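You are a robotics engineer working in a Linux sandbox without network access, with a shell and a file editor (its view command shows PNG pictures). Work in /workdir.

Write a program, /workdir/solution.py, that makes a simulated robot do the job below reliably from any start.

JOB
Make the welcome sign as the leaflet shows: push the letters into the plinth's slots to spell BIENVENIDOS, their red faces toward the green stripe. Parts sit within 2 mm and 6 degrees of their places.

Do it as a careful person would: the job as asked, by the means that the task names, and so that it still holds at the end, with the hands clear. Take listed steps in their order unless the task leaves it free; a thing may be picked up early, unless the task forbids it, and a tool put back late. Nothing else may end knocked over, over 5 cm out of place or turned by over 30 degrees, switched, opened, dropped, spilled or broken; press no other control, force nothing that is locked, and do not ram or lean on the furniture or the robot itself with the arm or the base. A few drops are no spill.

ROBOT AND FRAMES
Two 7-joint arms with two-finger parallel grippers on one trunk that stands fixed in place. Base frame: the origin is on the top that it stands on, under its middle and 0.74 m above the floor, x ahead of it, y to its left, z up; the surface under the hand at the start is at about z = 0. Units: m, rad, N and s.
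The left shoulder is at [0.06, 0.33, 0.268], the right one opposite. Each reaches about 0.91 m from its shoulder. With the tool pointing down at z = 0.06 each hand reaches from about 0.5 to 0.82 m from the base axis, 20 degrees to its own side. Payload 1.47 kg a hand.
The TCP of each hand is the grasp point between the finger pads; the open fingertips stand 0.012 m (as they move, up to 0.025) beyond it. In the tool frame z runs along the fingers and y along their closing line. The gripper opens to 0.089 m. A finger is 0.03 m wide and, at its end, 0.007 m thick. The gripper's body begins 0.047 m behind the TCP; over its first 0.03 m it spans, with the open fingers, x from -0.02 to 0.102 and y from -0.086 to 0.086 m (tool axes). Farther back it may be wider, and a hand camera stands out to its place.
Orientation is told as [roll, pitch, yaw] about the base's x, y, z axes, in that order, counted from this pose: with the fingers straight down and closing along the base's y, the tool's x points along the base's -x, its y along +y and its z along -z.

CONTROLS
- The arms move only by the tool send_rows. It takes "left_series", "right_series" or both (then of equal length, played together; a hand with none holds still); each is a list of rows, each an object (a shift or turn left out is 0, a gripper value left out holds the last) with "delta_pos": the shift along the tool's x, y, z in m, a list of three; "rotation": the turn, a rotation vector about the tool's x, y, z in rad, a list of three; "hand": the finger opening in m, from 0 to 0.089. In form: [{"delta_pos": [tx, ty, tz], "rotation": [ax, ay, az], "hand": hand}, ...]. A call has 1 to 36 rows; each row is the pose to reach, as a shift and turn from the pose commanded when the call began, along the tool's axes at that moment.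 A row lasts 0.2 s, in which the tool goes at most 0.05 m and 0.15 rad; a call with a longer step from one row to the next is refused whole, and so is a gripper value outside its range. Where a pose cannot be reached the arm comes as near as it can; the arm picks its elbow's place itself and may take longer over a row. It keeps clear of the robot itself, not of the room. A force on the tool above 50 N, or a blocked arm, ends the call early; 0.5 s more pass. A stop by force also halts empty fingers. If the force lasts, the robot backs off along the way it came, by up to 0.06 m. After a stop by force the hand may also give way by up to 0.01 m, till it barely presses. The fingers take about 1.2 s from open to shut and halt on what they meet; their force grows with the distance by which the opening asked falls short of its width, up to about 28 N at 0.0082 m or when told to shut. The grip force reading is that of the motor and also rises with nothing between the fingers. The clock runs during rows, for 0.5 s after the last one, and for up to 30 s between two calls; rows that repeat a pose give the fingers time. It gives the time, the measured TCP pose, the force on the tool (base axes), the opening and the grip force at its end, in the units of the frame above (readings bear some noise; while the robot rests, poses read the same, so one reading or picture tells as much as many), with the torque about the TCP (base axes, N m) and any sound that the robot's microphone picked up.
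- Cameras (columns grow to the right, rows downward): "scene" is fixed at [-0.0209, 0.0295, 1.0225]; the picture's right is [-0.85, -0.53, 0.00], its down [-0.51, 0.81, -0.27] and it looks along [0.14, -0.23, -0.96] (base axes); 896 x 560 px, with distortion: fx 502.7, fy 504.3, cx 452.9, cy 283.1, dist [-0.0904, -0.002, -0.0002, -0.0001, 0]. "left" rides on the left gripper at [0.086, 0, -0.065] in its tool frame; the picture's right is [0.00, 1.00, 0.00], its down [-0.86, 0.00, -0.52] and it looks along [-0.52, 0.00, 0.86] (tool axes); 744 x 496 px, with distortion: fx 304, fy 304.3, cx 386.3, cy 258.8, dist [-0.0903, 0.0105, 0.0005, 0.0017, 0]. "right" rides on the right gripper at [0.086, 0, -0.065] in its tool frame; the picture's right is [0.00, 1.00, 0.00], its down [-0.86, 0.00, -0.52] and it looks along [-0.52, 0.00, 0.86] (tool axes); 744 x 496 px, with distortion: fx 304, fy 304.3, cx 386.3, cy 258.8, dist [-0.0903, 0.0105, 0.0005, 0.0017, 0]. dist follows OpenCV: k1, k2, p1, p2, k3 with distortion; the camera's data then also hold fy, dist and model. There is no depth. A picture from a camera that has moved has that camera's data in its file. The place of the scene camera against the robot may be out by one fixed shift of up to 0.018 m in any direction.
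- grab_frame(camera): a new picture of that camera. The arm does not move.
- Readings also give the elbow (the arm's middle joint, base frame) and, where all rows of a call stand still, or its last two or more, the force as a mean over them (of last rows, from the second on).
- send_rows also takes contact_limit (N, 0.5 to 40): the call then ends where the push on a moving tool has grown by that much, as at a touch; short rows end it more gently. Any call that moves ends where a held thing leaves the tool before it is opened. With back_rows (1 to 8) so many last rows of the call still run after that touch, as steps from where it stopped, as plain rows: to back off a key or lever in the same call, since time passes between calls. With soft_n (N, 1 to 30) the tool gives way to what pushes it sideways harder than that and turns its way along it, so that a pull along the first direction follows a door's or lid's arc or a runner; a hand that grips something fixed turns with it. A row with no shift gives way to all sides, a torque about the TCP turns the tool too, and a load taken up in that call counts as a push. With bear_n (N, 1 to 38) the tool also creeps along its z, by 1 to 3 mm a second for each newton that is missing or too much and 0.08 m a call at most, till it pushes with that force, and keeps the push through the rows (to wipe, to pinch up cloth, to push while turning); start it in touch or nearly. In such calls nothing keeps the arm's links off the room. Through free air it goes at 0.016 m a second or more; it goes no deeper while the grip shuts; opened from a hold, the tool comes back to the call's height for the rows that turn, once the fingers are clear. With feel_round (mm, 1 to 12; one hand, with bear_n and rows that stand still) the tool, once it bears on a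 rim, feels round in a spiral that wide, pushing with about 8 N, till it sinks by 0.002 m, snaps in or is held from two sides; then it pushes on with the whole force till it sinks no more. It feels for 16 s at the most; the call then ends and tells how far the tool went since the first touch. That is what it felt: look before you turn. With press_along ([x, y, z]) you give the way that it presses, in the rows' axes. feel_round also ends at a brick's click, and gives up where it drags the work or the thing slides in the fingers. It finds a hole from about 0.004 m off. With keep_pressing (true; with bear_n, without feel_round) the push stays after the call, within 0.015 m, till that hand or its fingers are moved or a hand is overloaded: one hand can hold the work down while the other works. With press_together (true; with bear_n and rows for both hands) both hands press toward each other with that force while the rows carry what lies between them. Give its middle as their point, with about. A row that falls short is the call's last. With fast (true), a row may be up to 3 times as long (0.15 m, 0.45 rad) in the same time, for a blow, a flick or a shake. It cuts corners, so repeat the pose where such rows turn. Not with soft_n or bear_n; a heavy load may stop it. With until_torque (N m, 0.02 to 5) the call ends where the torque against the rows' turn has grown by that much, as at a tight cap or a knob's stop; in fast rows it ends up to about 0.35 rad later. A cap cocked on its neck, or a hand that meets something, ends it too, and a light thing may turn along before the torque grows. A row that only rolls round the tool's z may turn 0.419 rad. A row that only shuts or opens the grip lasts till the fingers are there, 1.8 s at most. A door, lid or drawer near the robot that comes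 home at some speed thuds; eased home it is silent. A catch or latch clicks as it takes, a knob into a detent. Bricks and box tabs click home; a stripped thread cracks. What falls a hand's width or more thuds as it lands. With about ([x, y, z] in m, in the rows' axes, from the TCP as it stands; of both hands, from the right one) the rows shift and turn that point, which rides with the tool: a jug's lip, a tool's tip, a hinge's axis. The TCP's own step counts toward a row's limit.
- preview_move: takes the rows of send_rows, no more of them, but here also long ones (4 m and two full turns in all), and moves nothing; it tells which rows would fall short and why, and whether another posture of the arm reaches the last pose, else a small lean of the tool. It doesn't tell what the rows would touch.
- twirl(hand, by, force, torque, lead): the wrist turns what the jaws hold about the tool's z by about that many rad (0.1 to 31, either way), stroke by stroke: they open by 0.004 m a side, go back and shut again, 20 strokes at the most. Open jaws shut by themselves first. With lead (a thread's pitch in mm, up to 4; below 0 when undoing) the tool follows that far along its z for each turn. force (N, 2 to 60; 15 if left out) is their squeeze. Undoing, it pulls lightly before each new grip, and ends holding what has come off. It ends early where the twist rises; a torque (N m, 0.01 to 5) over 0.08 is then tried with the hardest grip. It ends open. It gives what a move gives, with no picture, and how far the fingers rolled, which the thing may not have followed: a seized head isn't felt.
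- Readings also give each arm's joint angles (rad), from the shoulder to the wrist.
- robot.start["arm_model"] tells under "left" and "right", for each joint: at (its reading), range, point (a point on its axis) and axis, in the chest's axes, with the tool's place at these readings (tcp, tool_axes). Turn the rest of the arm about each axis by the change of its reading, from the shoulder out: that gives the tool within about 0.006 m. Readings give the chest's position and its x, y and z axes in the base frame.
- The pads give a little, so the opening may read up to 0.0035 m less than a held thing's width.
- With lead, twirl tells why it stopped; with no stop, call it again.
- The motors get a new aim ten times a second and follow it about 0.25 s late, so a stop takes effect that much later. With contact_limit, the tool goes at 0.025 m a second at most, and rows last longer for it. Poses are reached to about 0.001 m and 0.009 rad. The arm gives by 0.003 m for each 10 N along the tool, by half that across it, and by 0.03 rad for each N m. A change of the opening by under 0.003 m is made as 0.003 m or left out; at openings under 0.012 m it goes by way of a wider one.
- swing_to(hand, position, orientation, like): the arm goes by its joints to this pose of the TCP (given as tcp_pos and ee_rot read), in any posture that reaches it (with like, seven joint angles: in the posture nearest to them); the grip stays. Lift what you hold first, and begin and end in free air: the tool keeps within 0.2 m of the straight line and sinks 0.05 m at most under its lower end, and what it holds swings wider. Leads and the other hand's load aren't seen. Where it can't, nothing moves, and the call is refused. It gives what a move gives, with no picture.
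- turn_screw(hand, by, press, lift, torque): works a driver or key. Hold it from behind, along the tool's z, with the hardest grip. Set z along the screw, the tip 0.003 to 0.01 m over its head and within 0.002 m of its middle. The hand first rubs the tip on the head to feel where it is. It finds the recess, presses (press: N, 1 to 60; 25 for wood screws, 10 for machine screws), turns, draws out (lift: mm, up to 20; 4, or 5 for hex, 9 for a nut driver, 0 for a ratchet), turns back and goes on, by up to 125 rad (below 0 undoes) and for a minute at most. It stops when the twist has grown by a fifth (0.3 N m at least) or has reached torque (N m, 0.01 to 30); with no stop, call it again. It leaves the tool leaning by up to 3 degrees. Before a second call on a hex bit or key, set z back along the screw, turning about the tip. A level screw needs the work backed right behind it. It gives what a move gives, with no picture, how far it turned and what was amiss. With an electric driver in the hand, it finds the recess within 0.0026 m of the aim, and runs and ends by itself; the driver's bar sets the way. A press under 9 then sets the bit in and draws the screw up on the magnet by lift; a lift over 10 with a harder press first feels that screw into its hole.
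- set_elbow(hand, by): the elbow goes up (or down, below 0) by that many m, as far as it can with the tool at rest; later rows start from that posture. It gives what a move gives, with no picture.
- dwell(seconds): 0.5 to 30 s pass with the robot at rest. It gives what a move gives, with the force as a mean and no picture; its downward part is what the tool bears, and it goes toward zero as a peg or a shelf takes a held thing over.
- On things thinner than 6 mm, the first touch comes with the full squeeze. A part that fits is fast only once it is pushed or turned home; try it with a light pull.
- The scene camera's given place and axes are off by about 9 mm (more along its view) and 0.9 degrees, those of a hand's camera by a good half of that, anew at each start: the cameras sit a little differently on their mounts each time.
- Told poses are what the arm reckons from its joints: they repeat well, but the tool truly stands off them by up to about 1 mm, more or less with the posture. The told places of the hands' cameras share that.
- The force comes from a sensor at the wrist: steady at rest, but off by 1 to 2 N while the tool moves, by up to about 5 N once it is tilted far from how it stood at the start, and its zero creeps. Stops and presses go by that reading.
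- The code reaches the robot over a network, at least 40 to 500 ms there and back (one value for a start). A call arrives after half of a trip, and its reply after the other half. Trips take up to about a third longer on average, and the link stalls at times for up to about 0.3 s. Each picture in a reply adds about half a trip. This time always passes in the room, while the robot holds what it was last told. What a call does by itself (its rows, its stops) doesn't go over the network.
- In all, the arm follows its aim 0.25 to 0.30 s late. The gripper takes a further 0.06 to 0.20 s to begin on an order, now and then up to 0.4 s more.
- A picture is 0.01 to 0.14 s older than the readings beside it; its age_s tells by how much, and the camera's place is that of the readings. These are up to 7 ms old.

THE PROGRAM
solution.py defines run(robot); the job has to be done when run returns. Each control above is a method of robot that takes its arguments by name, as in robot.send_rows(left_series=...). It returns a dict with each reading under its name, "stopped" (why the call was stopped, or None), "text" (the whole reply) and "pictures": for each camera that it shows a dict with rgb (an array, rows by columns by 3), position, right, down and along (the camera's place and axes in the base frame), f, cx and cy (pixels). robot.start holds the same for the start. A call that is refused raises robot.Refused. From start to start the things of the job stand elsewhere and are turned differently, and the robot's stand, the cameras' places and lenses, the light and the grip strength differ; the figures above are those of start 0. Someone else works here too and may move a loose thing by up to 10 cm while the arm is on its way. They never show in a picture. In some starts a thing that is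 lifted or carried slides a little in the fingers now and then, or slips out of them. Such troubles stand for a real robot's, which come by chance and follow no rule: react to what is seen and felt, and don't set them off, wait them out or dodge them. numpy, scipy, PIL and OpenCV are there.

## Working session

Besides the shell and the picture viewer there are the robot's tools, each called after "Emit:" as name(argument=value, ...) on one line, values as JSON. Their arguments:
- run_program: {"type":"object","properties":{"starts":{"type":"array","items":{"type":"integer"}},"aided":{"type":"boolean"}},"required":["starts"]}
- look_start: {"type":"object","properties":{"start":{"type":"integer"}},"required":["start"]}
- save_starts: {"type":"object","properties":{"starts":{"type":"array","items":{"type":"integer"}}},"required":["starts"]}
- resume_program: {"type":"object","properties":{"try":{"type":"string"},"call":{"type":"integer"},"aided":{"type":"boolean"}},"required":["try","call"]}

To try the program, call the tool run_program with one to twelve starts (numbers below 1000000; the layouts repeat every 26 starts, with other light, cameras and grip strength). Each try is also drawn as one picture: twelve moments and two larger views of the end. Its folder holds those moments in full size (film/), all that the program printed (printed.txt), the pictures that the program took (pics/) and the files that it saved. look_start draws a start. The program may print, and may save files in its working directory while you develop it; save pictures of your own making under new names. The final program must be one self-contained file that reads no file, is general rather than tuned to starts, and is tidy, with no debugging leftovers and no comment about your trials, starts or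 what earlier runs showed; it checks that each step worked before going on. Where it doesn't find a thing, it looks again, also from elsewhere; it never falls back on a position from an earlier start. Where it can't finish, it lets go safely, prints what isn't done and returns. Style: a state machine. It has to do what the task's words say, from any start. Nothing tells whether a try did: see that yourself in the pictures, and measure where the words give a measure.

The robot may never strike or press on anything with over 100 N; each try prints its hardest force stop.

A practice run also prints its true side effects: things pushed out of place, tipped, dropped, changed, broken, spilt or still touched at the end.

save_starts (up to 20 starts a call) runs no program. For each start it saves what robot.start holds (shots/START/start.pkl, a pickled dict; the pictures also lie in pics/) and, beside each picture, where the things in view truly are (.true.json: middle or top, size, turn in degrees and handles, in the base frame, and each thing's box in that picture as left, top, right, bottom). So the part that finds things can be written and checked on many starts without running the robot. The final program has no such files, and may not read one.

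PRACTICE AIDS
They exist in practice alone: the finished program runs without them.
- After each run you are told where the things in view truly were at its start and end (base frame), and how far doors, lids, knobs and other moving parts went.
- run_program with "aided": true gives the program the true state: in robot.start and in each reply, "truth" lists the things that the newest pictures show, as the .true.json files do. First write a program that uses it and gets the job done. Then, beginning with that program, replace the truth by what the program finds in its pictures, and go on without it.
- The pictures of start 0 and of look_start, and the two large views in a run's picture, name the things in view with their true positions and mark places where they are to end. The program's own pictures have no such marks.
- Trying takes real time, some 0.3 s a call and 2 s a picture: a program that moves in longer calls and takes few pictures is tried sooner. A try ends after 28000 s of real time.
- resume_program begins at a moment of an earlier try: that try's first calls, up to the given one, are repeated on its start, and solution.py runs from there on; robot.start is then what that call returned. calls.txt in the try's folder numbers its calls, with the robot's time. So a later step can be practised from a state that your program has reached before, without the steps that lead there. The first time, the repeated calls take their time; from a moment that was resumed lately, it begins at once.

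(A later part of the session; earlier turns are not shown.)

```bash
cd /workdir/dev; cat src/d_vision.py src/e_plinth.py src/f1_letters.py src/f2_racks.py
```

```text
# ---------------------------------------------------------------------------------------------
# Pictures and edge fitting
# ---------------------------------------------------------------------------------------------

def told_camera(data):
    axes = np.column_stack((data["right"], data["down"], data["along"]))
    return pose(data["position"], Rotation.from_matrix(axes).as_rotvec())


def sample(image, pixels):
    """An image's values at these pixels; zero outside of it."""
    flat = pixels.reshape(-1, 2).astype(np.float32)
    padded = np.vstack((flat, np.zeros((-len(flat) % 256, 2), np.float32))).reshape(-1, 256, 2)
    found = cv2.remap(image, padded, None, cv2.INTER_LINEAR).reshape(-1, *image.shape[2:])
    return found[:len(flat)].reshape(pixels.shape[:-1] + image.shape[2:])


class Picture:
    """A hand camera's picture, balanced to a white bench.  mount is the camera's pose in the tool's frame."""

    def __init__(self, data, tool, mount):
        self.tool, self.mount = tool, mount
        self.focal = np.array([data["f"], data.get("fy", data["f"])])
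        self.centre = np.array([data["cx"], data["cy"]])
        self.distortion = np.array(data.get("dist", np.zeros(5)), float)
        rgb = np.asarray(data["rgb"], np.float32)
        self.size = np.array(rgb.shape[1::-1])
        some = rgb[::6, ::6].reshape(-1, 3)
        bright = some[(some[:, 2] >= np.percentile(some[:, 2], 80)) & (some.max(axis=1) < 253)]
        self.rgb = rgb / np.maximum(np.median(bright if len(bright) else some, axis=0), 1)

    @property
    def frame(self):
        return self.tool @ self.mount

    def pixels(self, points):
        """Where points, given in the camera's frame, show in the picture; far outside if they do not."""
        depth = np.maximum(points[..., 2], 1e-3)
        x, y = points[..., 0] / depth, points[..., 1] / depth
        square = np.minimum(x * x + y * y, 3.0)
        k1, k2, p1, p2, k3 = self.distortion
        scale = 1 + square * (k1 + square * (k2 + square * k3))
        inside = square < 3.0
        u = x * scale + inside * (2 * p1 * x * y + p2 * (square + 2 * x * x))
        v = y * scale + inside * (2 * p2 * x * y + p1 * (square + 2 * y * y))
        return np.clip(np.stack((u, v), axis=-1) * self.focal + self.centre, -2e4, 2e4)

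    def project(self, points):
        return self.pixels(apply(inverse(self.frame), points))

    def shows(self, pixels, border=2):
        return ((pixels > border) & (pixels < self.size - 1 - border)).all(axis=-1)

    def rays(self, pixels):
        """The directions, in the base frame, in which these pixels look."""
        matrix = np.array([[self.focal[0], 0, self.centre[0]], [0, self.focal[1], self.centre[1]], [0, 0, 1]])
        flat = cv2.undistortPoints(np.array(pixels, float).reshape(-1, 1, 2), matrix, self.distortion)[:, 0]
        return unit(np.column_stack((flat, np.ones(len(flat)))) @ self.frame[:3, :3].T)

    def colours_at(self, points):
        return sample(self.rgb, self.project(points))


def is_tan(rgb):
    r, g, b = np.moveaxis(rgb, -1, 0)
    return (r > 0.22) & (g > 0.66 * r) & (g < 0.98 * r) & (b < 0.68 * r)


def is_dark(rgb):
    return rgb.max(axis=-1) < 0.45


def is_brown(rgb):
    r, g, b = np.moveaxis(rgb, -1, 0)
    return (r < 0.3) & (g > 0.45 * r) & (g < r + 0.01) & (b < 0.84 * r + 0.01)


def is_green(rgb):
    r, g, b = np.moveaxis(rgb, -1, 0)
    return (g > 1.2 * r + 0.02) & (g > 1.1 * b)


def is_red(rgb):
    """The letters' red, also where a sheen makes it pale."""
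    r, g, b = np.moveaxis(rgb, -1, 0)
    return (r > 0.12) & (r > 1.8 * g + 0.02) | (r > 0.4) & (r > 1.3 * g) & (b > 0.86 * g)


# Points on a thing's edges, in its own frame: where they are, the way along the edge, the way across
# it from the marked side to the other, and the weights of red, green and blue that fall across it.
Edges = namedtuple("Edges", "points along across weights")
RED_CHANNEL = (1, 0, 0)
WARMTH = (1, 0, -1)


def line_edges(corners, weights, spacing, trim=0.001):
    """Edges along a counter-clockwise outline in the plane z = 0, marked on its inside."""
    corners = np.array(corners, float)
    points, along = [], []
    for start, end in zip(corners, np.roll(corners, -1, axis=0)):
        length = np.linalg.norm(end - start) - 2 * trim
        count = int(np.ceil(length / spacing))
        for share in (np.arange(count) + 0.5) / max(count, 1):
            points.append((*(start + unit(end - start) * (trim + share * length)), 0))
            along.append((*unit(end - start), 0))
    return Edges(np.array(points), np.array(along), np.cross(along, UP), np.tile(weights, (len(points), 1)))


def join_edges(parts):
    return Edges(*(np.concatenate(columns) for columns in zip(*parts)))


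def rectangle(x, y, length, width):
    return [(x + a * length / 2, y + b * width / 2) for a, b in ((-1, -1), (1, -1), (1, 1), (-1, 1))]


Matches = namedtuple("Matches", "points pixels normals")


def match_edges(picture, seen_from, edges, reach, marked):
    """Finds a thing's edges within reach pixels of where they are expected.

    seen_from is the thing's pose in the camera's frame; marked tells the colour on the marked side.
    """
    pixels, ahead, outside = (picture.pixels(apply(seen_from, edges.points + 1e-4 * way))
                              for way in (0, edges.along, edges.across))
    tangents = unit(ahead - pixels)
    normals = tangents[:, ::-1] * (1, -1)
    normals *= np.sign(dot(normals, outside - pixels))[:, None]
    keep = picture.shows(pixels, reach + 4)
    if not keep.any():
        return Matches(np.zeros((0, 3)), np.zeros((0, 2)), np.zeros((0, 2)))
    pixels, tangents, normals = pixels[keep], tangents[keep], normals[keep]
    offsets = np.arange(-reach - 3, reach + 3.01, 0.5)
    lines = pixels[:, None] + offsets[:, None] * normals[:, None]
    profiles = sum(sample(picture.rgb, lines + side * tangents[:, None]) for side in (-0.8, 0, 0.8)) / 3
    values = dot(profiles, edges.weights[keep][:, None])
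    falls = cv2.GaussianBlur(values[:, :-2] - values[:, 2:], (7, 1), 1.2)
    rows = np.arange(len(falls))
    favoured = falls * (1 - 0.4 * (offsets[1:-1] / (reach + 1)) ** 2)
    peak = favoured[:, 5:-5].argmax(axis=1) + 5
    peak = peak + (falls[rows, peak + 1] > falls[rows, peak]) - (falls[rows, peak - 1] > falls[rows, peak])
    before, top, after = (falls[rows, peak + step] for step in (-1, 0, 1))
    shift = offsets[peak + 1] + 0.25 * (before - after) / np.minimum(before - 2 * top + after, -1e-9)
    good = (top >= before) & (top >= after) & (top > 0.02) & marked(profiles[rows, peak - 3])
    return Matches(edges.points[keep][good], (pixels + shift[:, None] * normals)[good], normals[good])


def misses(picture, seen_from, matches):
    return dot(picture.pixels(apply(seen_from, matches.points)) - matches.pixels, matches.normals)


Sighting = namedtuple("Sighting", "picture edges marked")


def fit(sightings, poses_for, spreads, reaches):
    """The unknowns that best lay the edges of each sighting onto its picture.

    poses_for(unknowns) gives the pose of each sighted thing in its camera's frame.  The unknowns are
    expected within their spreads of zero.  Also returns the edge points that agree, for each sighting.
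    """
    spreads = np.array(spreads, float)
    scaled = np.zeros(len(spreads))
    for reach in reaches:
        matched = [match_edges(s.picture, seen_from, s.edges, reach, s.marked)
                   for s, seen_from in zip(sightings, poses_for(scaled * spreads))]

        def errors(values):
            return np.concatenate([misses(s.picture, seen_from, matches) for s, seen_from, matches
                                   in zip(sightings, poses_for(values * spreads), matched)])

        now = errors(scaled)
        slopes = np.column_stack([(errors(scaled + step) - now) / 1e-3 for step in 1e-3 * np.eye(len(scaled))])
        for width in np.geomspace(reach, max(reach / 5, 0.5), 6):
            weights = 1 / (1 + (now / width) ** 2) ** 2
            normal = slopes.T @ (weights[:, None] * slopes) + np.eye(len(scaled))
            scaled = scaled - np.linalg.solve(normal, slopes.T @ (weights * now) + scaled)
            now = errors(scaled)
    agreeing = [matches.points[abs(misses(s.picture, seen_from, matches)) < 0.8]
                for s, seen_from, matches in zip(sightings, poses_for(scaled * spreads), matched)]
    return scaled * spreads, agreeing


def nudge(values):
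    return pose(values[:3], values[3:6])


def slid(frame, values):
    """The frame, shifted along its x and y and turned about its z."""
    return frame @ pose((values[0], values[1], 0), (0, 0, values[2]))


# ---------------------------------------------------------------------------------------------
# The plinth.  Its frame lies in the middle of its top, x in reading direction, y away from the stripe.
# ---------------------------------------------------------------------------------------------

WORD = "BIENVENIDOS"
PLINTH_LENGTH, PLINTH_WIDTH, PLINTH_HEIGHT = 0.445, 0.09, 0.038
SLOT_X = np.array([-186.7, -153.2, -121.3, -81.7, -38.6, 1.8, 41.4, 76.1, 109.3, 148.7, 187.5]) / 1000
SLOT_LENGTH, SLOT_WIDTH = 0.014, 0.009
STRIPE_Y, STRIPE_LENGTH, STRIPE_WIDTH = -0.034, 0.405, 0.0058
ARM_ERROR = (0.0005,) * 3 + (0.0012,) * 3
FINGER_WIDTH, FINGER_THICKNESS = 0.03, 0.007
FINGERTIP = 0.0233              # beyond the TCP, with the fingers half open
MOUNT_ERROR = (0.006,) * 3 + (0.012,) * 3


def plinth_edges(empty):
    """The edges on the plinth's top, with those of the empty slots, which are given by their numbers."""
    outline = line_edges(rectangle(0, 0, PLINTH_LENGTH, PLINTH_WIDTH), WARMTH, 0.005, 0.008)
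    stripe = rectangle(0, STRIPE_Y, STRIPE_LENGTH, STRIPE_WIDTH)
    slots = [rectangle(x, 0, SLOT_LENGTH, SLOT_WIDTH) for x in SLOT_X[empty]]
    return join_edges([outline, line_edges(stripe[::-1], RED_CHANNEL, 0.005, 0.0015)]
                      + [line_edges(slot[::-1], RED_CHANNEL, 0.0025, 0.0015) for slot in slots])


def plinth_likeness(pictures, plinths, empty):
    """How well the pictures bear out each of these poses of the plinth, and how much of it they show."""
    run = np.arange(-0.2, 0.201, 0.008)
    lengthwise = [(x, y) for x in np.linspace(-0.219, 0.219, 56) for y in (-0.022, 0.02, 0.04)]
    between = [(x + side * 0.011, 0) for x in SLOT_X[empty] for side in (-1, 1)]
    beyond = [(x, y) for x in (-0.226, 0.226) for y in np.linspace(-0.04, 0.04, 9)]
    holes = [(x + side * 0.004, 0) for x in SLOT_X[empty] for side in (-1, 1)]
    groups = ((lengthwise + between, is_tan, 1), ([(x, STRIPE_Y) for x in run], is_green, 3),
              (beyond, is_tan, -3), ([(x, -0.05) for x in run], is_tan, -1))
    total = np.zeros(len(plinths))
    for picture in pictures:
        def colours(flat):
            points = np.column_stack((np.reshape(flat, (-1, 2)), np.zeros((len(flat), 1)), np.ones(len(flat))))
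            return picture.colours_at(np.einsum("nij,kj->nki", plinths[:, :3], points))

        for flat, test, weight in groups:
            total += weight * test(colours(flat)).sum(axis=1)
        if holes:
            rims = colours(between)
            total += 3 * (is_tan(rims) & (colours(holes)[..., 0] < 0.75 * rims[..., 0])).sum(axis=1)
    return total


def guess_plinth(pictures, empty):
    """The plinth's pose to within a few mm, from its green stripe; None if the pictures do not show it."""
    step = 0.002
    grid = lattice(np.arange(0, 0.6, step), np.arange(-0.75, 0.55, step), [PLINTH_HEIGHT])[:, :, 0]
    guesses = []
    for picture in pictures:
        green = is_green(picture.colours_at(grid)).astype(np.uint8)
        count, labels = cv2.connectedComponents(cv2.dilate(green, np.ones((3, 3))))
        sizes = np.bincount(labels[green > 0], minlength=count)
        for label in np.argsort(-sizes)[:5]:
            points = grid[(labels == label) & (green > 0)]
            if len(points) < 40:
                continue
            middle = points.mean(axis=0)
            spread, axes = np.linalg.svd(points - middle, full_matrices=False)[1:]
            if spread[1] / np.sqrt(len(points)) > 0.004 or spread[0] < 4 * spread[1]:
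                continue
            for sense in (1, -1):
                line = pose(middle, np.arctan2(sense * axes[0, 1], sense * axes[0, 0]) * UP)
                guesses += [line @ pose((x, -STRIPE_Y, 0)) for x in np.arange(-0.2, 0.2, step)]
    if not guesses:
        return None
    scores = plinth_likeness(pictures, np.array(guesses), empty)
    return guesses[scores.argmax()] if scores.max() > 120 else None


def fit_plinth(picture, plinth, empty):
    """The plinth's pose as this picture shows it near the given one; None unless its edges bear that out."""
    def poses_for(values):
        return [inverse(picture.frame @ nudge(values[3:])) @ slid(plinth, values)]

    sighting = Sighting(picture, plinth_edges(empty), is_tan)
    values, (agreeing,) = fit([sighting], poses_for, (0.02, 0.02, 0.05) + ARM_ERROR, (6, 3, 2))
    crosswise = (abs(abs(agreeing[:, 0]) - PLINTH_LENGTH / 2) < 1e-4) | (abs(agreeing[:, 1]) < 0.004)
    NOTE("fit_plinth", len(agreeing), crosswise.sum(), values[:3])
    return slid(plinth, values) if len(agreeing) > 50 and crosswise.sum() > min(4 * len(empty), 8) else None


def fingertip_edges(gap):
    """The outer edges and the ends of the half-open fingertips on the camera's side, in the tool's frame."""
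    outer = gap / 2 + FINGER_THICKNESS
    rows = []
    for side in (-1, 1):
        rows += [((side * outer, FINGERTIP - back), (0, 1), (side, 0)) for back in np.linspace(0.001, 0.011, 11)]
        rows += [((side * (outer - inward), FINGERTIP), (1, 0), (0, 1)) for inward in np.linspace(0.001, 0.004, 7)]
    points, along, across = (np.insert(np.array(column, float), 0, 0, axis=1) for column in zip(*rows))
    return Edges(points + (FINGER_WIDTH / 2, 0, 0), along, across, np.tile(-np.array(RED_CHANNEL), (len(rows), 1)))


def guess_mount(pictures, gap):
    """The camera's mount to within a few mm, from where the pictures show the dark fingertips."""
    edges = fingertip_edges(gap)
    shifts = lattice(*[np.arange(-0.021, 0.022, 0.0015)] * 3).reshape(-1, 1, 3)
    contrast = np.zeros(len(shifts))
    for picture in pictures:
        for side in (-1, 1):
            points = apply(picture.tool, edges.points + side * 0.001 * edges.across - shifts)
            contrast -= side * is_dark(picture.colours_at(points)).sum(axis=1)
    return shifted(pictures[0].mount, shifts[contrast >= contrast.max() - 1].mean(axis=(0, 1)))


def calibrate(pictures, gap, empty):
    """A hand camera's mount and the plinth's pose, from pictures of the plinth and the fingertips.

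    The pictures are taken from several sides.  Returns None unless each of them bears the result out.
    """
    sightings = ([Sighting(picture, plinth_edges(empty), is_tan) for picture in pictures]
                 + [Sighting(picture, fingertip_edges(gap), is_dark) for picture in pictures])

    def attempt(mount):
        for picture in pictures:
            picture.mount = mount
        guess = guess_plinth(pictures, empty)
        if guess is None:
            return 0, None, None

        def poses_for(values):
            placed, camera = raised(slid(guess, values), values[3]), mount @ nudge(values[4:])
            return ([inverse(picture.tool @ camera @ nudge(values[10 + 6 * k:])) @ placed
                     for k, picture in enumerate(pictures)] + [inverse(camera)] * len(pictures))

        spreads = (0.02, 0.02, 0.05, 0.001) + MOUNT_ERROR + ARM_ERROR * len(pictures)
        values, agreeing = fit(sightings, poses_for, spreads, (10, 7, 4, 2, 2))
        return min(map(len, agreeing[:len(pictures)])), mount @ nudge(values[4:]), slid(guess, values)

    rough, tips = guess_mount(pictures, gap), pose((FINGER_WIDTH / 2, 0, FINGERTIP))
    tilts = lattice((0, -0.025, 0.025), (0, -0.025, 0.025), [0]).reshape(-1, 3)
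    support, *result = max((attempt(tips @ pose(turn=tilt) @ inverse(tips) @ rough) for tilt in tilts),
                           key=lambda tried: tried[0])
    NOTE("calibrate", support)
    return result if support > 160 else None


# ---------------------------------------------------------------------------------------------
# The letters.  A letter's frame lies under the middle of its foot bar, x in reading direction,
# y away from the red face, z up.
# ---------------------------------------------------------------------------------------------

THICKNESS, LETTER_HEIGHT = 0.009, 0.061
TAB_WIDTH, TAB_LENGTH = 0.014, 0.012
LETTER_MIDDLE = np.array([0, 0, (LETTER_HEIGHT - TAB_LENGTH) / 2])
FOOT_GAP = 0.0005               # between a seated letter's foot bar and the top it stands in
RED = (1, -1, 0)

# The red faces in mm, as x, z, x, z, ...: the outline counter-clockwise, then the holes clockwise.
FACES = {
    "B": [(-17.4, 0, 17.4, 0, 17.4, 5, 8.5, 5, 13.5, 8, 16.5, 13, 17.4, 19, 17, 26, 15.5, 30.5, 12, 34, 15, 37.5,
           16.3, 43, 16.3, 51, 14.5, 56, 10.5, 59.7, 4, 61, -17.4, 61),
          (-3.6, 28.5, 0, 28.5, 3, 26.5, 3.6, 22, 3, 18, 0, 16, -3.6, 16),
          (-3.6, 49.8, 0, 49.8, 2.6, 47.5, 2.6, 41, 0, 39, -3.6, 39)],
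    "D": [(-17.2, 0, 17.2, 0, 17.2, 5, 8.5, 5, 13.5, 9, 16.3, 15, 17.2, 22, 17.2, 44, 16, 52, 13, 57, 8.5, 60,
           3, 61, -17.2, 61),
          (-3.3, 50.3, 0, 50.3, 2.5, 48.5, 3.3, 45, 3.3, 21, 2.5, 17.5, 0, 15.7, -3.3, 15.7)],
    "E": [(-15.9, 0, 15.9, 0, 15.9, 15.5, -2, 15.5, -2, 28, 8.5, 28, 8.5, 39, -2, 39, -2, 50.3, 15, 50.3, 15, 61,
           -15.9, 61)],
    "I": [(-11, 0, 11, 0, 11, 5, 6.9, 5, 6.9, 61, -6.9, 61, -6.9, 5, -11, 5)],
    "N": [(-18.6, 0, 18.6, 0, 18.6, 61, 4.7, 61, 4.7, 30, -3.7, 61, -18.6, 61), (-5, 35, 3.5, 5, -5, 5)],
    "O": [(-17.2, 0, 17.2, 0, 17.2, 5, 8.5, 5, 13.5, 9, 16.3, 15, 17.2, 22, 17.2, 43, 16.2, 51, 13, 57, 7.5, 60.3,
           0, 61.3, -7.5, 60.3, -13, 57, -16.2, 51, -17.2, 43, -17.2, 22, -16.3, 15, -13.5, 9, -8.5, 5, -17.2, 5),
          (-3.5, 47, -1.8, 50.3, 1.8, 50.3, 3.5, 47, 3.5, 18, 1.8, 15, -1.8, 15, -3.5, 18)],
    "S": [(-16.6, 0, 16.6, 0, 16.6, 5, 8.5, 5, 13, 8.5, 15.7, 13, 16.6, 19, 15.5, 26, 11.5, 32, 5, 37.5, -1, 42,
           -3, 46, -2.5, 49.5, 0, 50.8, 2.3, 49, 3, 43.5, 15.8, 43.5, 15.3, 51, 12.5, 57, 7, 60.3, 0, 61.3,
           -7, 60.3, -12.5, 57, -15.8, 51.5, -16.6, 46, -15, 39.5, -11, 34, -4, 28.7, 1.5, 24, 3.2, 19.5, 2.5, 16.5,
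           0, 15, -2.7, 16.5, -3.5, 22.8, -16.3, 22.8, -16, 15, -13.5, 9, -8.5, 5, -16.6, 5)],
    "V": [(-19.4, 0, 19.4, 0, 19.4, 5, 7.8, 5, 19.4, 61, 5.3, 61, 0.3, 26, -4.9, 61, -19.4, 61, -7.8, 5, -19.4, 5)]}
TAB = np.array([(-7, 0), (-7, -10.5), (-5.5, -12), (5.5, -12), (7, -10.5), (7, 0)]) / 1000
FACE_GRID = np.array([(x, z) for x in np.arange(-0.022, 0.0221, 0.002) for z in np.arange(-0.003, 0.0651, 0.002)])
FRONT, BACK = -1, 1


def on_side(flat, side):
    """Points given by their x and z, on the front (red) or back (tan) side of a letter."""
    return np.insert(np.asarray(flat, float), 1, side * THICKNESS / 2, axis=-1)


class Glyph:
    """The shape of one kind of letter."""

    def __init__(self, name):
        self.name = name
        self.loops = [np.reshape(loop, (-1, 2)) / 1000 for loop in FACES[name]]
        self.half_width = self.loops[0][:, 0].max()
        self.rim = np.vstack((self.loops[0], TAB))
        self.corners = np.vstack([on_side(self.rim, side) for side in (FRONT, BACK)])
        self.cover = np.clip(0.5 + self.depth_inside(FACE_GRID) / 0.002, 0, 1)

    def depth_inside(self, flat):
        """How far each point lies inside of the red face's outline."""
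        depths = np.array([[cv2.pointPolygonTest(loop.astype(np.float32) * 1000, tuple(point * 1000), True)
                            for point in flat] for loop in self.loops]) / 1000
        depths[1:] *= -1
        return depths.min(axis=0)


GLYPHS = {name: Glyph(name) for name in FACES}


def face_likeness(picture, places, half_width=np.inf):
    """How like each glyph's red face (columns) the picture is at each place of a letter (rows), from -1 to 1."""
    window = abs(FACE_GRID[:, 0]) < half_width
    points = on_side(FACE_GRID[window], FRONT) @ places[:, :3, :3].transpose(0, 2, 1) + places[:, None, :3, 3]
    rgb = picture.colours_at(points)
    paint = (rgb @ RED) * is_red(rgb)
    paint = np.clip(paint / np.maximum(0.7 * np.percentile(paint, 80, axis=1, keepdims=True), 0.06), 0, 1)
    covers = np.array([glyph.cover[window] for glyph in GLYPHS.values()])
    return unit(paint - paint.mean(axis=1, keepdims=True)) @ unit(covers - covers.mean(axis=1, keepdims=True)).T


def facing(picture, place):
    """The cosine of the angle at which the camera sees a letter's red face; zero if it is out of the picture."""
    corners = apply(place, [(x, 0, z) for x in (-0.02, 0.02) for z in (0, LETTER_HEIGHT)])
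    cosine = unit(corners.mean(axis=0) - picture.frame[:3, 3]) @ place[:3, 1]
    return cosine * picture.shows(picture.project(corners)).all()


def stands_at(picture, glyph, place):
    """Whether the picture shows this letter's red face in a slot, within 2 mm of its height and 6 degrees of upright."""
    if facing(picture, place) < 0.4:
        return False
    offsets = list(product(np.arange(-3, 4) * 0.0006, np.arange(-4, 10) * 0.0006, np.radians(np.arange(-8, 9, 2))))
    places = place @ np.array([pose((x, 0, z), (0, turn, 0)) for x, z, turn in offsets])
    likeness = face_likeness(picture, places, glyph.half_width + 0.0025)
    own = likeness[:, list(GLYPHS).index(glyph.name)]
    _, z, turn = offsets[own.argmax()]
    NOTE("stands", glyph.name, "%.2f %.2f %.2f" % (facing(picture, place), own.max(), likeness.max()), np.multiply(offsets[own.argmax()], (1000, 1000, 57.3)).round(1))
    return own.max() > max(0.7, likeness.max() - 0.015) and abs(z) < 0.002 and abs(turn) < np.radians(5)


# ---------------------------------------------------------------------------------------------
# The racks.  A rack's frame lies in the middle of its top, with its slots along x.
# ---------------------------------------------------------------------------------------------

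RACK_LENGTH, RACK_WIDTH, RACK_HEIGHT = 0.115, 0.164, 0.018
RACK_SLOTS = [(x, y) for x in (-0.03, 0.03) for y in (-0.06, 0, 0.06)]
HALF_TURN = pose(turn=np.pi * UP)


def is_rack_grey(rgb):
    r, g, b = np.moveaxis(rgb, -1, 0)
    return (b > 0.92 * r) & (b < 1.5 * r) & (g > 0.92 * r) & (g < 1.1 * b) & (b > 0.12) & (b < 0.8)


def guess_racks(picture):
    """The poses, to within a few mm, of the grey plates with red or tan letters that the picture shows."""
    step, half = 0.002, 60
    grid = lattice(np.arange(-0.15, 0.65, step), np.arange(-0.85, 0.6, step), [RACK_HEIGHT])[:, :, 0]
    rgb = cv2.blur(picture.colours_at(grid), (2, 2))
    shade = rgb[..., 2] / np.maximum(cv2.morphologyEx(rgb[..., 2], cv2.MORPH_CLOSE, np.ones((75, 75))), 0.3)
    grey, bench = is_rack_grey(rgb) & (shade < 0.66), shade > 0.72
    around = lattice(*[np.arange(-half, half + 1) * step] * 2)
    yaws, scores = np.radians(np.arange(0, 180, 3)), []
    for yaw in yaws:
        local = around @ pose(turn=yaw * UP)[:2, :2]
        outside = (abs(local) - (RACK_LENGTH / 2, RACK_WIDTH / 2)).max(axis=-1)
        kernel = ((outside < 0) * 2.0 - (outside < 0.012)).astype(np.float32)
        scores.append(cv2.filter2D(grey.astype(np.float32) - bench, -1, kernel) / (outside < 0).sum())
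    best, turns, found = np.max(scores, axis=0), np.argmax(scores, axis=0), []
    while best.max() > 0.45:
        index = np.unravel_index(best.argmax(), best.shape)
        distances = np.linalg.norm(grid - grid[index], axis=-1)
        if is_red(rgb[distances < 0.14]).sum() > 30:
            found.append(pose(grid[index], yaws[turns[index]] * UP))
        best[distances < 0.15] = 0
    return found


def rack_edges(picture, rack):
    """The rim of a rack's top: darker side walls show beyond it toward the camera, the bench elsewhere."""
    edges = line_edges(rectangle(0, 0, RACK_LENGTH, RACK_WIDTH), (0, 0, 1), 0.003, 0.008)
    eye = apply(inverse(rack), picture.frame[:3, 3])
    wall = dot(unit(eye - edges.points), edges.across)
    clear = (wall > 0.2) | (wall < -0.02)
    return Edges(*(column[clear] for column in edges._replace(weights=edges.weights * np.sign(wall)[:, None])))


def fit_rack(pictures, rack, doubt):
    """A rack's pose as the pictures show it within about doubt of the given one; None unless its rim bears that out."""
    def poses_for(values):
        return [inverse(picture.frame @ nudge(values[3 + 6 * k:])) @ slid(rack, values)
                for k, picture in enumerate(pictures)]

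    sightings = [Sighting(picture, rack_edges(picture, rack), is_rack_grey) for picture in pictures]
    spreads = (doubt, doubt, 4 * doubt) + ARM_ERROR * len(pictures)
    values, agreeing = fit(sightings, poses_for, spreads, (3 + round(doubt * 900), 6, 3, 2))
    NOTE("fit_rack", *map(len, agreeing), values[:3])
    return slid(rack, values) if sum(map(len, agreeing)) > 40 * len(pictures) - 10 else None


def seat(top, x, y=0.0):
    """The pose of a letter that is home in the slot at this point of a plinth's or rack's top."""
    return top @ pose((x, y, FOOT_GAP))


Reading = namedtuple("Reading", "place likeness")


def read_slot(pictures, place):
    """The pose of the letter that the pictures show in a slot, and how like each glyph it is."""
    leeway = np.array([pose((x, y, 0)) for x in (-0.0012, 0, 0.0012) for y in (-0.0008, 0, 0.0008)])
    readings = []
    for turned in (place, place @ HALF_TURN):
        total, weights = np.zeros(len(GLYPHS)), 1e-9
        for picture in pictures:
            cosine = facing(picture, turned)
            if cosine > 0.15:
                likeness = face_likeness(picture, turned @ leeway).max(axis=0)
                weight = (cosine * max(likeness.max(), 0) ** 3 / apart(picture.frame, place)[0]) ** 2
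                total, weights = total + weight * likeness, weights + weight
        readings.append(Reading(turned, total / weights))
    return max(readings, key=lambda reading: reading.likeness.max())


Letter = namedtuple("Letter", "glyph place")


def spell(readings, wanted):
    """The letters that the readings give for the wanted ones, each reading used once."""
    kinds = [list(GLYPHS).index(name) for name in wanted]
    likeness = np.reshape([reading.likeness for reading in readings], (-1, len(GLYPHS)))
    fitting = likeness[:, kinds] * (likeness[:, kinds] > likeness.max(axis=1, keepdims=True) - 0.015)
    return [Letter(GLYPHS[wanted[column]], readings[row].place)
            for row, column in zip(*linear_sum_assignment(-fitting)) if fitting[row, column] > 0.7]
```

```bash
cd /workdir/dev; cat src/f3_hold.py src/c_plan.py; cat devlog.py lib.py
```

```text
# ---------------------------------------------------------------------------------------------
# A letter in the fingers.  Its hold is its pose in the tool's frame.  It is gripped from above by its
# faces, with the hand's camera ahead of it in reading direction.
# ---------------------------------------------------------------------------------------------

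OPENING = 0.03
GRIP_HEIGHT = 0.051             # of the TCP over the letter's foot
MOST_TILT = 0.3                 # of a letter in the fingers, if it is to go into its slot
SLIDE_SPREADS = np.array([0.002, 0.005, 0.1])


def usual_hold(glyph):
    """A narrow letter is gripped off its middle, so that the fingers miss the letter before it."""
    ahead = max(FINGER_WIDTH / 2 + 0.0005 - glyph.half_width, 0)
    return inverse(pose((ahead, 0, GRIP_HEIGHT), (np.pi, 0, 0)))


def slipped(hold, slide):
    """The hold after a slide between the pads: along the tool's x, along its z and about its y."""
    return pose((slide[0], 0, slide[1]), (0, slide[2], 0)) @ hold


def slide_between(before, after):
    step = after @ inverse(before)
    return np.array([step[0, 3], step[2, 3], turn_of(step)[1]])


def rim_bearings(eye, hold, glyph):
    """The angles under which the hand's camera, at eye in the tool's frame, sees a held letter's corners."""
    x, _, z = (apply(hold, on_side(glyph.rim, 0)) - eye).T
    return np.arctan2(z, -x), np.hypot(x, z)


def outline_spread(picture, hold, glyph):
    """How far, in rad, a held letter's dark outline reaches beyond what is expected, at its top and at its foot.

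    A dark background can only make that more; where no end of the outline shows, it is infinite.
    """
    eye = picture.mount[:3, 3]
    corners, distances = rim_bearings(eye, hold, glyph)
    beyond = np.arange(-np.ptp(corners) / 2, 0.2, 0.0008)
    spread = np.full(2, np.inf)
    for end, (sense, corner) in enumerate(((-1, corners.argmin()), (1, corners.argmax()))):
        scan = corners[corner] + sense * beyond
        arc = eye[::2] + distances[corner] * np.column_stack((-np.cos(scan), np.sin(scan)))
        light = np.mean([picture.colours_at(apply(picture.tool, on_side(arc, side)))[:, :2]
                         for side in (-0.3, 0, 0.3)], axis=(0, 2))
        lit = np.flatnonzero(np.minimum(light[:-12], light[12:]) > 0.24)
        if len(lit) and 12 <= lit[0] < len(light) - 16:
            edge = slice(lit[0] - 12, lit[0] + 16)
            rising = np.maximum.accumulate(light[edge])
            spread[end] = np.interp((rising[0] + rising[-1]) / 2, rising, beyond[edge])
    return spread


def estimate_hold(hold, glyph, eye, spread, touch=None):
    """The hold that explains the outline's spread and, if given, the tool's pose as the tab touched the plinth."""
    def outline(slide):
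        corners = rim_bearings(eye, slipped(hold, slide), glyph)[0]
        return np.array([-corners.min(), corners.max()])

    def errors(slide):
        seen = (outline(slide) - outline(np.zeros(3)) - spread)[np.isfinite(spread)] / 0.003
        unlikely = slide / SLIDE_SPREADS
        unlikely[1] = np.arcsinh(unlikely[1])       # a long slide goes the way that the letter's weight pulls
        if touch is None:
            return np.concatenate((seen, unlikely))
        lowest = apply(touch @ slipped(hold, slide), on_side(glyph.rim, 0))[:, 2].min()
        return np.concatenate((seen, unlikely, [(lowest - PLINTH_HEIGHT) / 0.0004]))

    return slipped(hold, least_squares(errors, np.zeros(3), x_scale=SLIDE_SPREADS).x)


# ---------------------------------------------------------------------------------------------
# Planning
# ---------------------------------------------------------------------------------------------

ROBOT_MARGIN = 0.02             # what the arm's controller keeps between parts of the robot
AMPLE = 0.022                   # more clearance than this is no better
WORK_HEIGHT = 0.1               # letters on the plinth stand no higher
HOVER_HEIGHT = 0.19             # of the TCP: a held letter passes over the standing ones
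LEAFLET_WIDTH, LEAFLET_LENGTH, LEAFLET_SLOPE = 0.42, 0.31, np.radians(60)
REACH_AHEAD = 0.55              # the arms stay within the bench's depth ...
REACH_ASIDE = 0.73              # ... and this far to either side


# The leaflet's easel: the pose of the middle of its foot, with x along it and y away from the robot.
Easel = namedtuple("Easel", "foot half_width")


class Space:
    """What the arms have to keep clear of.

    The work lies below WORK_HEIGHT.  Until the leaflet has been found, room is left for it all along
    the far side of the work, and outside of the left shoulder for whatever else stands on the bench.
    """

    def __init__(self):
        self.far_side = 0.26
        self.leaflet = None
        self.rng = np.random.default_rng(0)
        self.variety = 0.0          # above zero, the choice between postures is partly left to chance

    @property
    def easel(self):
        return self.leaflet or Easel(pose((self.far_side + 0.015, 0, 0), -np.pi / 2 * UP), 2.0)

    def room_clearance(self, points):
        x, y, z = np.moveaxis(points, -1, 0)
        foot, half_width = self.easel
        along, behind, _ = np.moveaxis(apply(inverse(foot), points), -1, 0)
        sin, cos = np.sin(LEAFLET_SLOPE), np.cos(LEAFLET_SLOPE)
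        easel = np.maximum.reduce((z * cos - behind * sin, z - LEAFLET_LENGTH * sin, abs(along) - half_width))
        neighbours = np.maximum(0.42 - y, z - 0.2)
        return np.minimum.reduce((z - WORK_HEIGHT, easel, neighbours, REACH_AHEAD - x, REACH_ASIDE - abs(y)))

    def clearance(self, hand, joints, other=None, lowered=0):
        """The least clearance of each posture.

        other is the other arm's posture, or None to count its column alone.  lowered tells how many
        of the hand's capsules may be down among the parts.
        """
        joints = np.reshape(joints, (-1, 7))
        a, b = capsule_ends(link_frames(hand, joints))
        i, j = OWN_PAIRS
        own = segment_distance(a[:, i], b[:, i], a[:, j], b[:, j]) - CAPSULE_RADIUS[i] - CAPSULE_RADIUS[j]
        c, d = capsule_ends(link_frames(other_hand(hand), np.zeros(7) if other is None else other))
        fixed = np.column_stack((c[0], d[0], CAPSULE_RADIUS))
        if other is None:
            fixed = np.vstack((fixed[:2], fixed[1] + (0, 0, 0.1, 0, 0, 0, 0.014)))
        fixed = np.vstack((fixed, MAST))
        a, b, radius = a[:, MOVING], b[:, MOVING], CAPSULE_RADIUS[MOVING]
        robot = segment_distance(a[:, :, None], b[:, :, None], fixed[:, :3], fixed[:, 3:6]) - fixed[:, 6]
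        robot = np.minimum(own.min(axis=1), (robot.min(axis=2) - radius).min(axis=1)) - ROBOT_MARGIN
        room = np.minimum(self.room_clearance(a), self.room_clearance(b)) - radius
        if lowered:
            room = room[:, :-lowered] + 0.01
        joint_ends = 0.12 * np.minimum(joints - JOINT_LOW, JOINT_HIGH - joints).min(axis=1)
        return np.minimum.reduce((robot, room.min(axis=1), joint_ends))

    def merit(self, clearances):
        return np.minimum(clearances, AMPLE) + self.rng.normal(0, self.variety, len(clearances))

    def working_postures(self, hand, way, other, lowered=FINGERS):
        """The postures from which the tool can go straight from pose to pose of a way, and their clearances."""
        firsts = lasts = postures(hand, way[0])
        clearances = self.clearance(hand, firsts, other, lowered) if len(firsts) else np.zeros(0)
        for tool in way[1:]:
            firsts, lasts, clearances = (column[clearances > 0] for column in (firsts, lasts, clearances))
            if not len(firsts):
                break
            reached = follow(hand, lasts, tool)
            missed = np.linalg.norm(link_frames(hand, reached)[:, TOOL, :3, 3] - tool[:3, 3], axis=1)
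            for joints in ((lasts + reached) / 2, reached):
                clearances = np.minimum(clearances, self.clearance(hand, joints, other, lowered))
            clearances[(missed > 0.001) | (abs(reached - lasts).max(axis=1) > 0.9)] = 0
            lasts = reached
        return firsts[clearances > 0], clearances[clearances > 0]

    def swings(self, hand, starts, ends, other, samples):
        """The least clearance and the cost of each straight way in joint space from starts to ends.

        A way is cheap if the joints turn little and the tool stays low, upright and over the bench.
        """
        starts, ends = np.broadcast_arrays(np.reshape(starts, (-1, 7)), np.reshape(ends, (-1, 7)))
        shares = np.linspace(0, 1, samples + 2)
        joints = starts[:, None] + shares[:, None] * (ends - starts)[:, None]
        tools = link_frames(hand, joints)[:, TOOL].reshape(len(starts), -1, 4, 4)
        tips = tools[..., :3, 3]
        first, last = tips[:, :1], tips[:, -1:]
        stray = segment_distance(tips, tips + 1e-6, first, last + 1e-6).max(axis=1)
        sink = np.minimum(first, last)[:, 0, 2] - tips[..., 2].min(axis=1)
        clearances = np.minimum(0.18 - stray, 0.06 - sink * 1.5)
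        usable = clearances > 0
        if usable.any():
            inner = self.clearance(hand, joints[usable, 1:-1], other).reshape(-1, samples)
            clearances[usable] = np.minimum(clearances[usable], inner.min(axis=1))
        x, y, z = np.moveaxis(tips, -1, 0)
        astray = sum(np.maximum(beyond, 0) for beyond in (z - 0.2, 0.13 - x, x - self.far_side, abs(y) - 0.55))
        spans = abs(ends - starts)
        effort = 0.5 + spans.max(axis=1) + 0.1 * spans.sum(axis=1)
        return clearances, effort * (1 + (12 * astray + 2 * (1 + tools[..., 2, 2])).mean(axis=1))

    def route(self, hand, start, goal, other):
        """The postures to swing through from start to goal, the goal included; or None."""
        wanted = min(0.016, *(self.clearance(hand, (start, goal), other) - 0.004))
        (clearance,), (cost,) = self.swings(hand, start, goal, other, 30)
        if clearance > wanted and cost < 3 + abs(goal - start).max():
            return [goal]
        for count in (70, 140, 280):
            nodes = np.vstack((start, goal, self.via_postures(hand, start, goal, other, count)))
            i, j = np.triu_indices(len(nodes), 1)
            tried = (abs(nodes[i] - nodes[j]).max(axis=1) < 2.4) | (i < 2)
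            i, j = i[tried], j[tried]
            graph = np.zeros((len(nodes), len(nodes)))
            for part in np.array_split(np.arange(len(i)), len(i) // 500 + 1):
                clearances, costs = self.swings(hand, nodes[i[part]], nodes[j[part]], other, 3)
                graph[i[part], j[part]] = costs * (clearances > wanted)
            while True:
                onward = dijkstra(graph, directed=False, indices=1, return_predecessors=True)[1]
                if onward[0] < 0:
                    break
                way = [0]
                while way[-1] != 1:
                    way.append(onward[way[-1]])
                way = np.array(way)
                blocked = self.swings(hand, nodes[way[:-1]], nodes[way[1:]], other, 24)[0] <= wanted
                if not blocked.any():
                    return list(nodes[way[1:]])
                graph[way[:-1][blocked], way[1:][blocked]] = graph[way[1:][blocked], way[:-1][blocked]] = 0
        return None

    def via_postures(self, hand, start, goal, other, count):
        """Clear postures from about the way between two others, most of them low and upright."""
        rng, draws = self.rng, count * 40
        shares = np.clip(rng.uniform(-0.2, 1.2, (draws, 1)) + rng.normal(0, 0.2, (draws, 7)), 0, 1)
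        spread = rng.uniform(0.1, 0.2 + count / 250, (draws, 1))
        vias = start + shares * (goal - start) + rng.normal(0, spread, shares.shape)
        low = vias[:count * 10]
        tools = link_frames(hand, low)[:, TOOL]
        righting = np.cross(tools[:, :3, 2], -UP) * rng.uniform(0.7, 1.1, (len(low), 1))
        tools[:, :3, :3] = Rotation.from_rotvec(righting).as_matrix() @ tools[:, :3, :3]
        tools[:, 0, 3] = np.clip(tools[:, 0, 3], 0.15, self.far_side + 0.02)
        tools[:, 2, 3] = rng.uniform(0.195, 0.26, len(low))
        groups = []
        for group, share in ((follow(hand, low, tools, 3), 0.6), (vias[count * 10:], 0.4)):
            group = np.clip(group, JOINT_LOW + 0.2, JOINT_HIGH - 0.2)
            group = group[link_frames(hand, group)[:, TOOL, 2, 2] < 0][:count * 8]
            groups.append(group[self.clearance(hand, group, other) > 0.02][:int(count * share)])
        return np.vstack(groups)


def hovering(tool):
    return raised(tool, HOVER_HEIGHT - tool[2, 3])


def backed(tool, distance):
    return tool @ pose(-distance * UP)


def detour(first, second):
    """How much clearance it is worth to be spared the way between two postures."""
    spans = abs(first - second)
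    wrist_flips = first[..., 5] * second[..., 5] < 0
    return 0.002 * spans.max(axis=-1) + 0.0006 * spans.sum(axis=-1) + 0.006 * wrist_flips


def other_hand(hand):
    return HANDS[1 - HANDS.index(hand)]




import pickle as _pk, time as _tm, traceback as _tb
np.set_printoptions(precision=4, suppress=True, linewidth=220)
_LOG=[];TRUTH={};_OUT=[]
def NOTE(*a): _OUT.append(' '.join(map(str,a)))
_print=print
def print(*a): NOTE('>>>',*a);_print(*a)
_call=Cell.call
def _logged(self, control, **a):
    try: r=_call(self, control, **a)
    except Setback as e:
        NOTE('   !!',e);_LOG.append(dict(control=control,args=a,refused=str(e)));raise
    if 'truth' in r: TRUTH['now']=r['truth']
    e=dict(control=control,args=a,reply={k:v for k,v in r.items() if k!='pictures'},tools={h:self.arms[h].tool for h in HANDS},joints={h:self.arms[h].joints for h in HANDS},gaps={h:self.arms[h].gap for h in HANDS},mounts={h:self.arms[h].mount for h in HANDS},n=len(_LOG)+1,job=_snap())
    _LOG.append(e)
    if control=='grab_frame':
        T=self.arms[a['camera']].tool if a['camera']!='scene' else np.eye(4)
        near=[t for t in r.get('truth',[]) if 'letter' in t['name'] and np.linalg.norm(np.array(t['centre'])-apply(T,(0,0,0.032)))<0.03]
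        NOTE(f"   #{len(_LOG)} pic {a['camera']}", *[(t['name'][11:],'in tool',(apply(inverse(T),t['centre'])*1000).round(1),t['tilt']) for t in near])
    elif control=='dwell': pass
    elif control=='preview_move':
        NOTE(f"   #{len(_LOG)} preview {r['text'][:200]}")
    else:
        h=a.get('hand') or ('left' if 'left_series' in a else 'right')
        extra=[l[:120] for l in r['text'].split('\n') if not l.startswith(('left_','right_','clock','chest','head','pictures','truth','stopped')) and 'joints allow' not in l]
        mm=lambda v:' '.join('%.1f'%(x*1000) for x in v)
        NOTE(f"   #{len(_LOG)} {r['clock']} {control[:5]} {h[0]} [{mm(r[h+'_tcp_pos'])}] [{' '.join('%.1f'%x for x in np.degrees(r[h+'_ee_rot']))}] F{r[h+'_force']} g{r[h+'_finger_gap']*1000:.1f}", f"q{np.round(r[h+'_joint angles'],1).tolist()}".replace(' ','') if control=='swing_to' else '', ' '.join(f'{k[:4]}={v}' for k,v in a.items() if k in('contact_limit','bear_n','feel_round','soft_n')), (r['stopped'] or '').split(': ',1)[-1].split(';')[0][:70], *extra)
    return r
Cell.call=_logged
_JOB=[]
def _snap():
    if not _JOB: return {}
    j=_JOB[0];return dict(plinth=j.plinth,filled=11-len(j.empty),empty=list(j.empty),hold=j.hold,letter=j.letter and j.letter.glyph.name,racks=list(j.racks),stock=[(l.glyph.name,l.place) for l in j.stock],easel=j.space.far_side,leaflet=j.space.leaflet and tuple(j.space.leaflet),place=j.letter and j.letter.place)
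def run(robot):
    try:
        _JOB.append(SignMaker(robot))
        if '_run' in globals(): _run(_JOB[0])
        else: _JOB[0].run()
    except Exception: print(_tb.format_exc())
    _pk.dump(_LOG,open('log.pkl','wb'));open('notes.txt','w').write('\n'.join(_OUT)+'\n')
    _print('filled',11-len(_JOB[0].empty),'calls',len(_LOG),'clock',_JOB[0].cell.readings['clock'])
def down(x,y,z,yaw,pitch=0,roll=0): return tool_pose((x,y,z),np.radians([roll,pitch,yaw]))
def _truth_near(p):
    T=[t for t in TRUTH.get('now',[]) if 'letter' in t['name']]
    if not T: return None
    t=min(T,key=lambda t:np.linalg.norm(np.array(t['centre'])-p));return t['name'][11:],((p-np.array(t['centre']))*1000).round(1).tolist(),t['tilt']
_pg=SignMaker.plan_gathering
def _pg2(job):
    P=job.letter.place;NOTE('   vs truth',_truth_near(apply(P,LETTER_MIDDLE)),'tilt %.0f'%np.degrees(np.arccos(np.clip(P[2,2],-1,1))));return _pg(job)
SignMaker.plan_gathering=_pg2
import glob,json,pickle,sys,time,os
from PIL import Image
exec(''.join(open(f).read() for f in sorted(glob.glob('/workdir/dev/src/*.py'))))
def NOTE(*a): print("   note",*a)
np.set_printoptions(precision=4, suppress=True, linewidth=220)
def load(path,tool,mount=None):
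    d=json.load(open(path[:-4]+'.json'));d['rgb']=np.array(Image.open(path).convert('RGB'))
    p=Picture(d,tool,inverse(tool)@told_camera(d) if mount is None else mount);p.path=path;p.raw=d['rgb'];return p
def pics(run,cam): return [load(f) for f in sorted(glob.glob(f'/workdir/runs/{run}/pics/*_{cam}.png'))]
def yaw_of(P): return np.degrees(np.arctan2(P[1,0],P[0,0]))
def draw(p,pts,sc=2,col=(255,0,255),img=None):
    if img is None: img=cv2.resize(p.raw[...,::-1],None,fx=sc,fy=sc,interpolation=cv2.INTER_CUBIC)
    for u,v in p.project(pts): cv2.circle(img,(int(((u+.5)*sc-.5)*16),int(((v+.5)*sc-.5)*16)),12,col,-1,cv2.LINE_AA,4)
    return img
def runlog(run):
    log=pickle.load(open(f'/workdir/runs/{run}/log.pkl','rb'))
    fs=sorted(glob.glob(f'/workdir/runs/{run}/pics/*.png'),key=lambda f:int(os.path.basename(f).split('_')[0]));fs=[f for f in fs if '/000_' not in f]
    g=[e for e in log if e['control']=='grab_frame']
    assert len(g)==len(fs),(len(g),len(fs))
    for e,f in zip(g,fs): e['file']=f;e['cam']=e['args']['camera']
    return log
def pic_of(e,mount=None): return load(e['file'],e['tools'][e['cam']],(e['mounts'].get(e['cam']) if mount is None else mount))
sys.path.append('/workdir/dev');from mont import mont
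```

```bash
cd /workdir/runs/022_start112; grep -n -v "^   #" notes.txt | head -70; cat /workdir/dev/mont.py
```

```text
1:== WITHDRAW
6:== FIND_PLINTH
11:== CALIBRATE
26:calibrate 410
27:mount [ 0.0833  0.0022 -0.066 ] [-0.4233 -0.4239  1.5213] [ 0.2161 -0.2074]
40:calibrate 349
41:mount [ 0.0887 -0.0042 -0.0665] [-0.4276 -0.4342  1.5279] [ 0.2161 -0.2073]
42:== TAKE_STOCK
50:fit_rack 100 105 96 [ 0.0001  0.0093 -0.0022]
51:rack [0.1753 0.1799] V 0.96 0.31 I 0.95 0.48 O 0.90 0.03 S 0.92 0.15 N 0.90 0.25 E 0.87 0.21
81:fit_rack 2 37 37 [ 0.0044 -0.0036 -0.0059]
94:fit_rack 133 107 96 117 [-0.0001  0.0051 -0.0004]
95:rack [0.1751 0.1801] V 0.96 0.31 I 0.94 0.49 O 0.90 0.03 S 0.92 0.15 N 0.90 0.25 E 0.87 0.21
124:fit_rack 33 65 68 34 [ 0.0045  0.0161 -0.0043]
125:rack [ 0.1505 -0.4659] E 0.39 0.10 E 0.45 0.10 I 0.27 0.08 E 0.36 0.08 I 0.22 0.01 I 0.14 0.06
126:>>> Not all letters are to be seen in the racks.
127:== CHOOSE
128:== FIND_LEAFLET
139:leaflet 330 [-0.334  0.046]
140:== SEARCH
146:rough [ 0.1205 -0.4637  0.06  ] [ 0.1148 -0.4606  0.0561] (np.float64(683.4896814023875), np.float64(0.2343902564047609))
149:   !! swing_to was refused: it found no way there; nothing moved
151:   !! swing_to was refused: it found no way there; nothing moved
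153:   !! swing_to was refused: it found no way there; nothing moved
155:>>> SEARCH: the right hand was stopped short
156:== RECOVER
160:== FIND_LEAFLET
161:== SEARCH
167:rough [ 0.1205 -0.4457  0.06  ] [ 0.1159 -0.4585  0.0433] (np.float64(378.37717905611026), np.float64(0.1957702520003655))
174:close 3 [ 0.114  -0.4619  0.0442] (np.float64(797.2126895411586), np.float64(0.23865351645223276)) [ 0.01 -0.05  1.  ]
175:rough [ 0.2345 -0.5177  0.043 ] [ 0.2341 -0.5203  0.0455] (np.float64(733.2077587313121), np.float64(0.21385516767427745))
188:close 3 [ 0.2351 -0.5218  0.044 ] (np.float64(903.3026112930805), np.float64(0.2234579506327095)) [0.   0.01 1.  ]
189:rough [ 0.0785 -0.4817  0.005 ] [ 0.096  -0.4699  0.0243] (np.float64(297.94138806413207), np.float64(0.23953431366137232))
198:close 3 [ 0.1148 -0.4595  0.0441] (np.float64(1013.6634883371769), np.float64(0.18153063007676842)) [-0.02 -0.01  1.  ]
199:== GATHER
200:   vs truth None tilt 1
201:gather right CARRY (0.020999999999999998, 0.009, array([-0.0116, -0.0004, -0.9999]), np.float64(0.014906239013986008)) [-0.  0. 27.] [-0. -0. -1.]
209:== CARRY
212:== ALIGN
215:fit_plinth 193 36 [-0.0008 -0.0003 -0.003 ]
216:spread [-12.1   6. ]
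219:fit_plinth 186 36 [-0.0003 -0.0004 -0.0017]
220:spread [-12.1   6. ]
223:hold [ 0.2869 12.7741  0.6797] [-0.7931 13.4514  1.652 ]
225:== INSERT
228:short 10.6 [ 0.3973 -0.7482]
232:seated -0.1 [ 0.6988 -0.5079]
233:== RELEASE
236:== CHOOSE
237:choose I right [('right', 0.018)]
238:== PICK
243:fit_rack 62 [-0.0005  0.0004 -0.0018]
249:== CARRY
251:   !! swing_to was refused: it found no way there; nothing moved
253:   !! swing_to was refused: it found no way there; nothing moved
258:== ALIGN
261:fit_plinth 219 32 [0.0003 0.0008 0.0007]
262:spread [-1.8  0.3]
265:fit_plinth 190 25 [-0.0001 -0.0002  0.    ]
266:spread [-1.8  0.3]
269:hold [-0.0336  1.4035 -0.7824] [ 0.8117  0.8709 -1.2463]
271:== INSERT
274:short 0.1 [ 0.24   -0.2394]
276:seated -0.0 [ 0.2398 -0.2564]
277:== RELEASE
280:== CHOOSE
281:choose E right [('right', 0.029)]
282:== PICK
286:fit_rack 141 [ 0.0002  0.0012 -0.0003]
292:== CARRY
import cv2,numpy as np,sys,pickle
def mont(files,out,cols,sc=1.0):
    ims=[cv2.imread(f) for f in files]
    ims=[cv2.resize(i,None,fx=sc,fy=sc,interpolation=cv2.INTER_AREA) for i in ims]
    h=max(i.shape[0] for i in ims);w=max(i.shape[1] for i in ims)
    rows=(len(ims)+cols-1)//cols
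    M=np.zeros((rows*h,cols*w,3),np.uint8)
    for k,i in enumerate(ims):
        M[k//cols*h:k//cols*h+i.shape[0],k%cols*w:k%cols*w+i.shape[1]]=i
    cv2.imwrite(out,M)
if __name__=='__main__':
    mont(sys.argv[4:],sys.argv[1],int(sys.argv[2]),float(sys.argv[3]))
```

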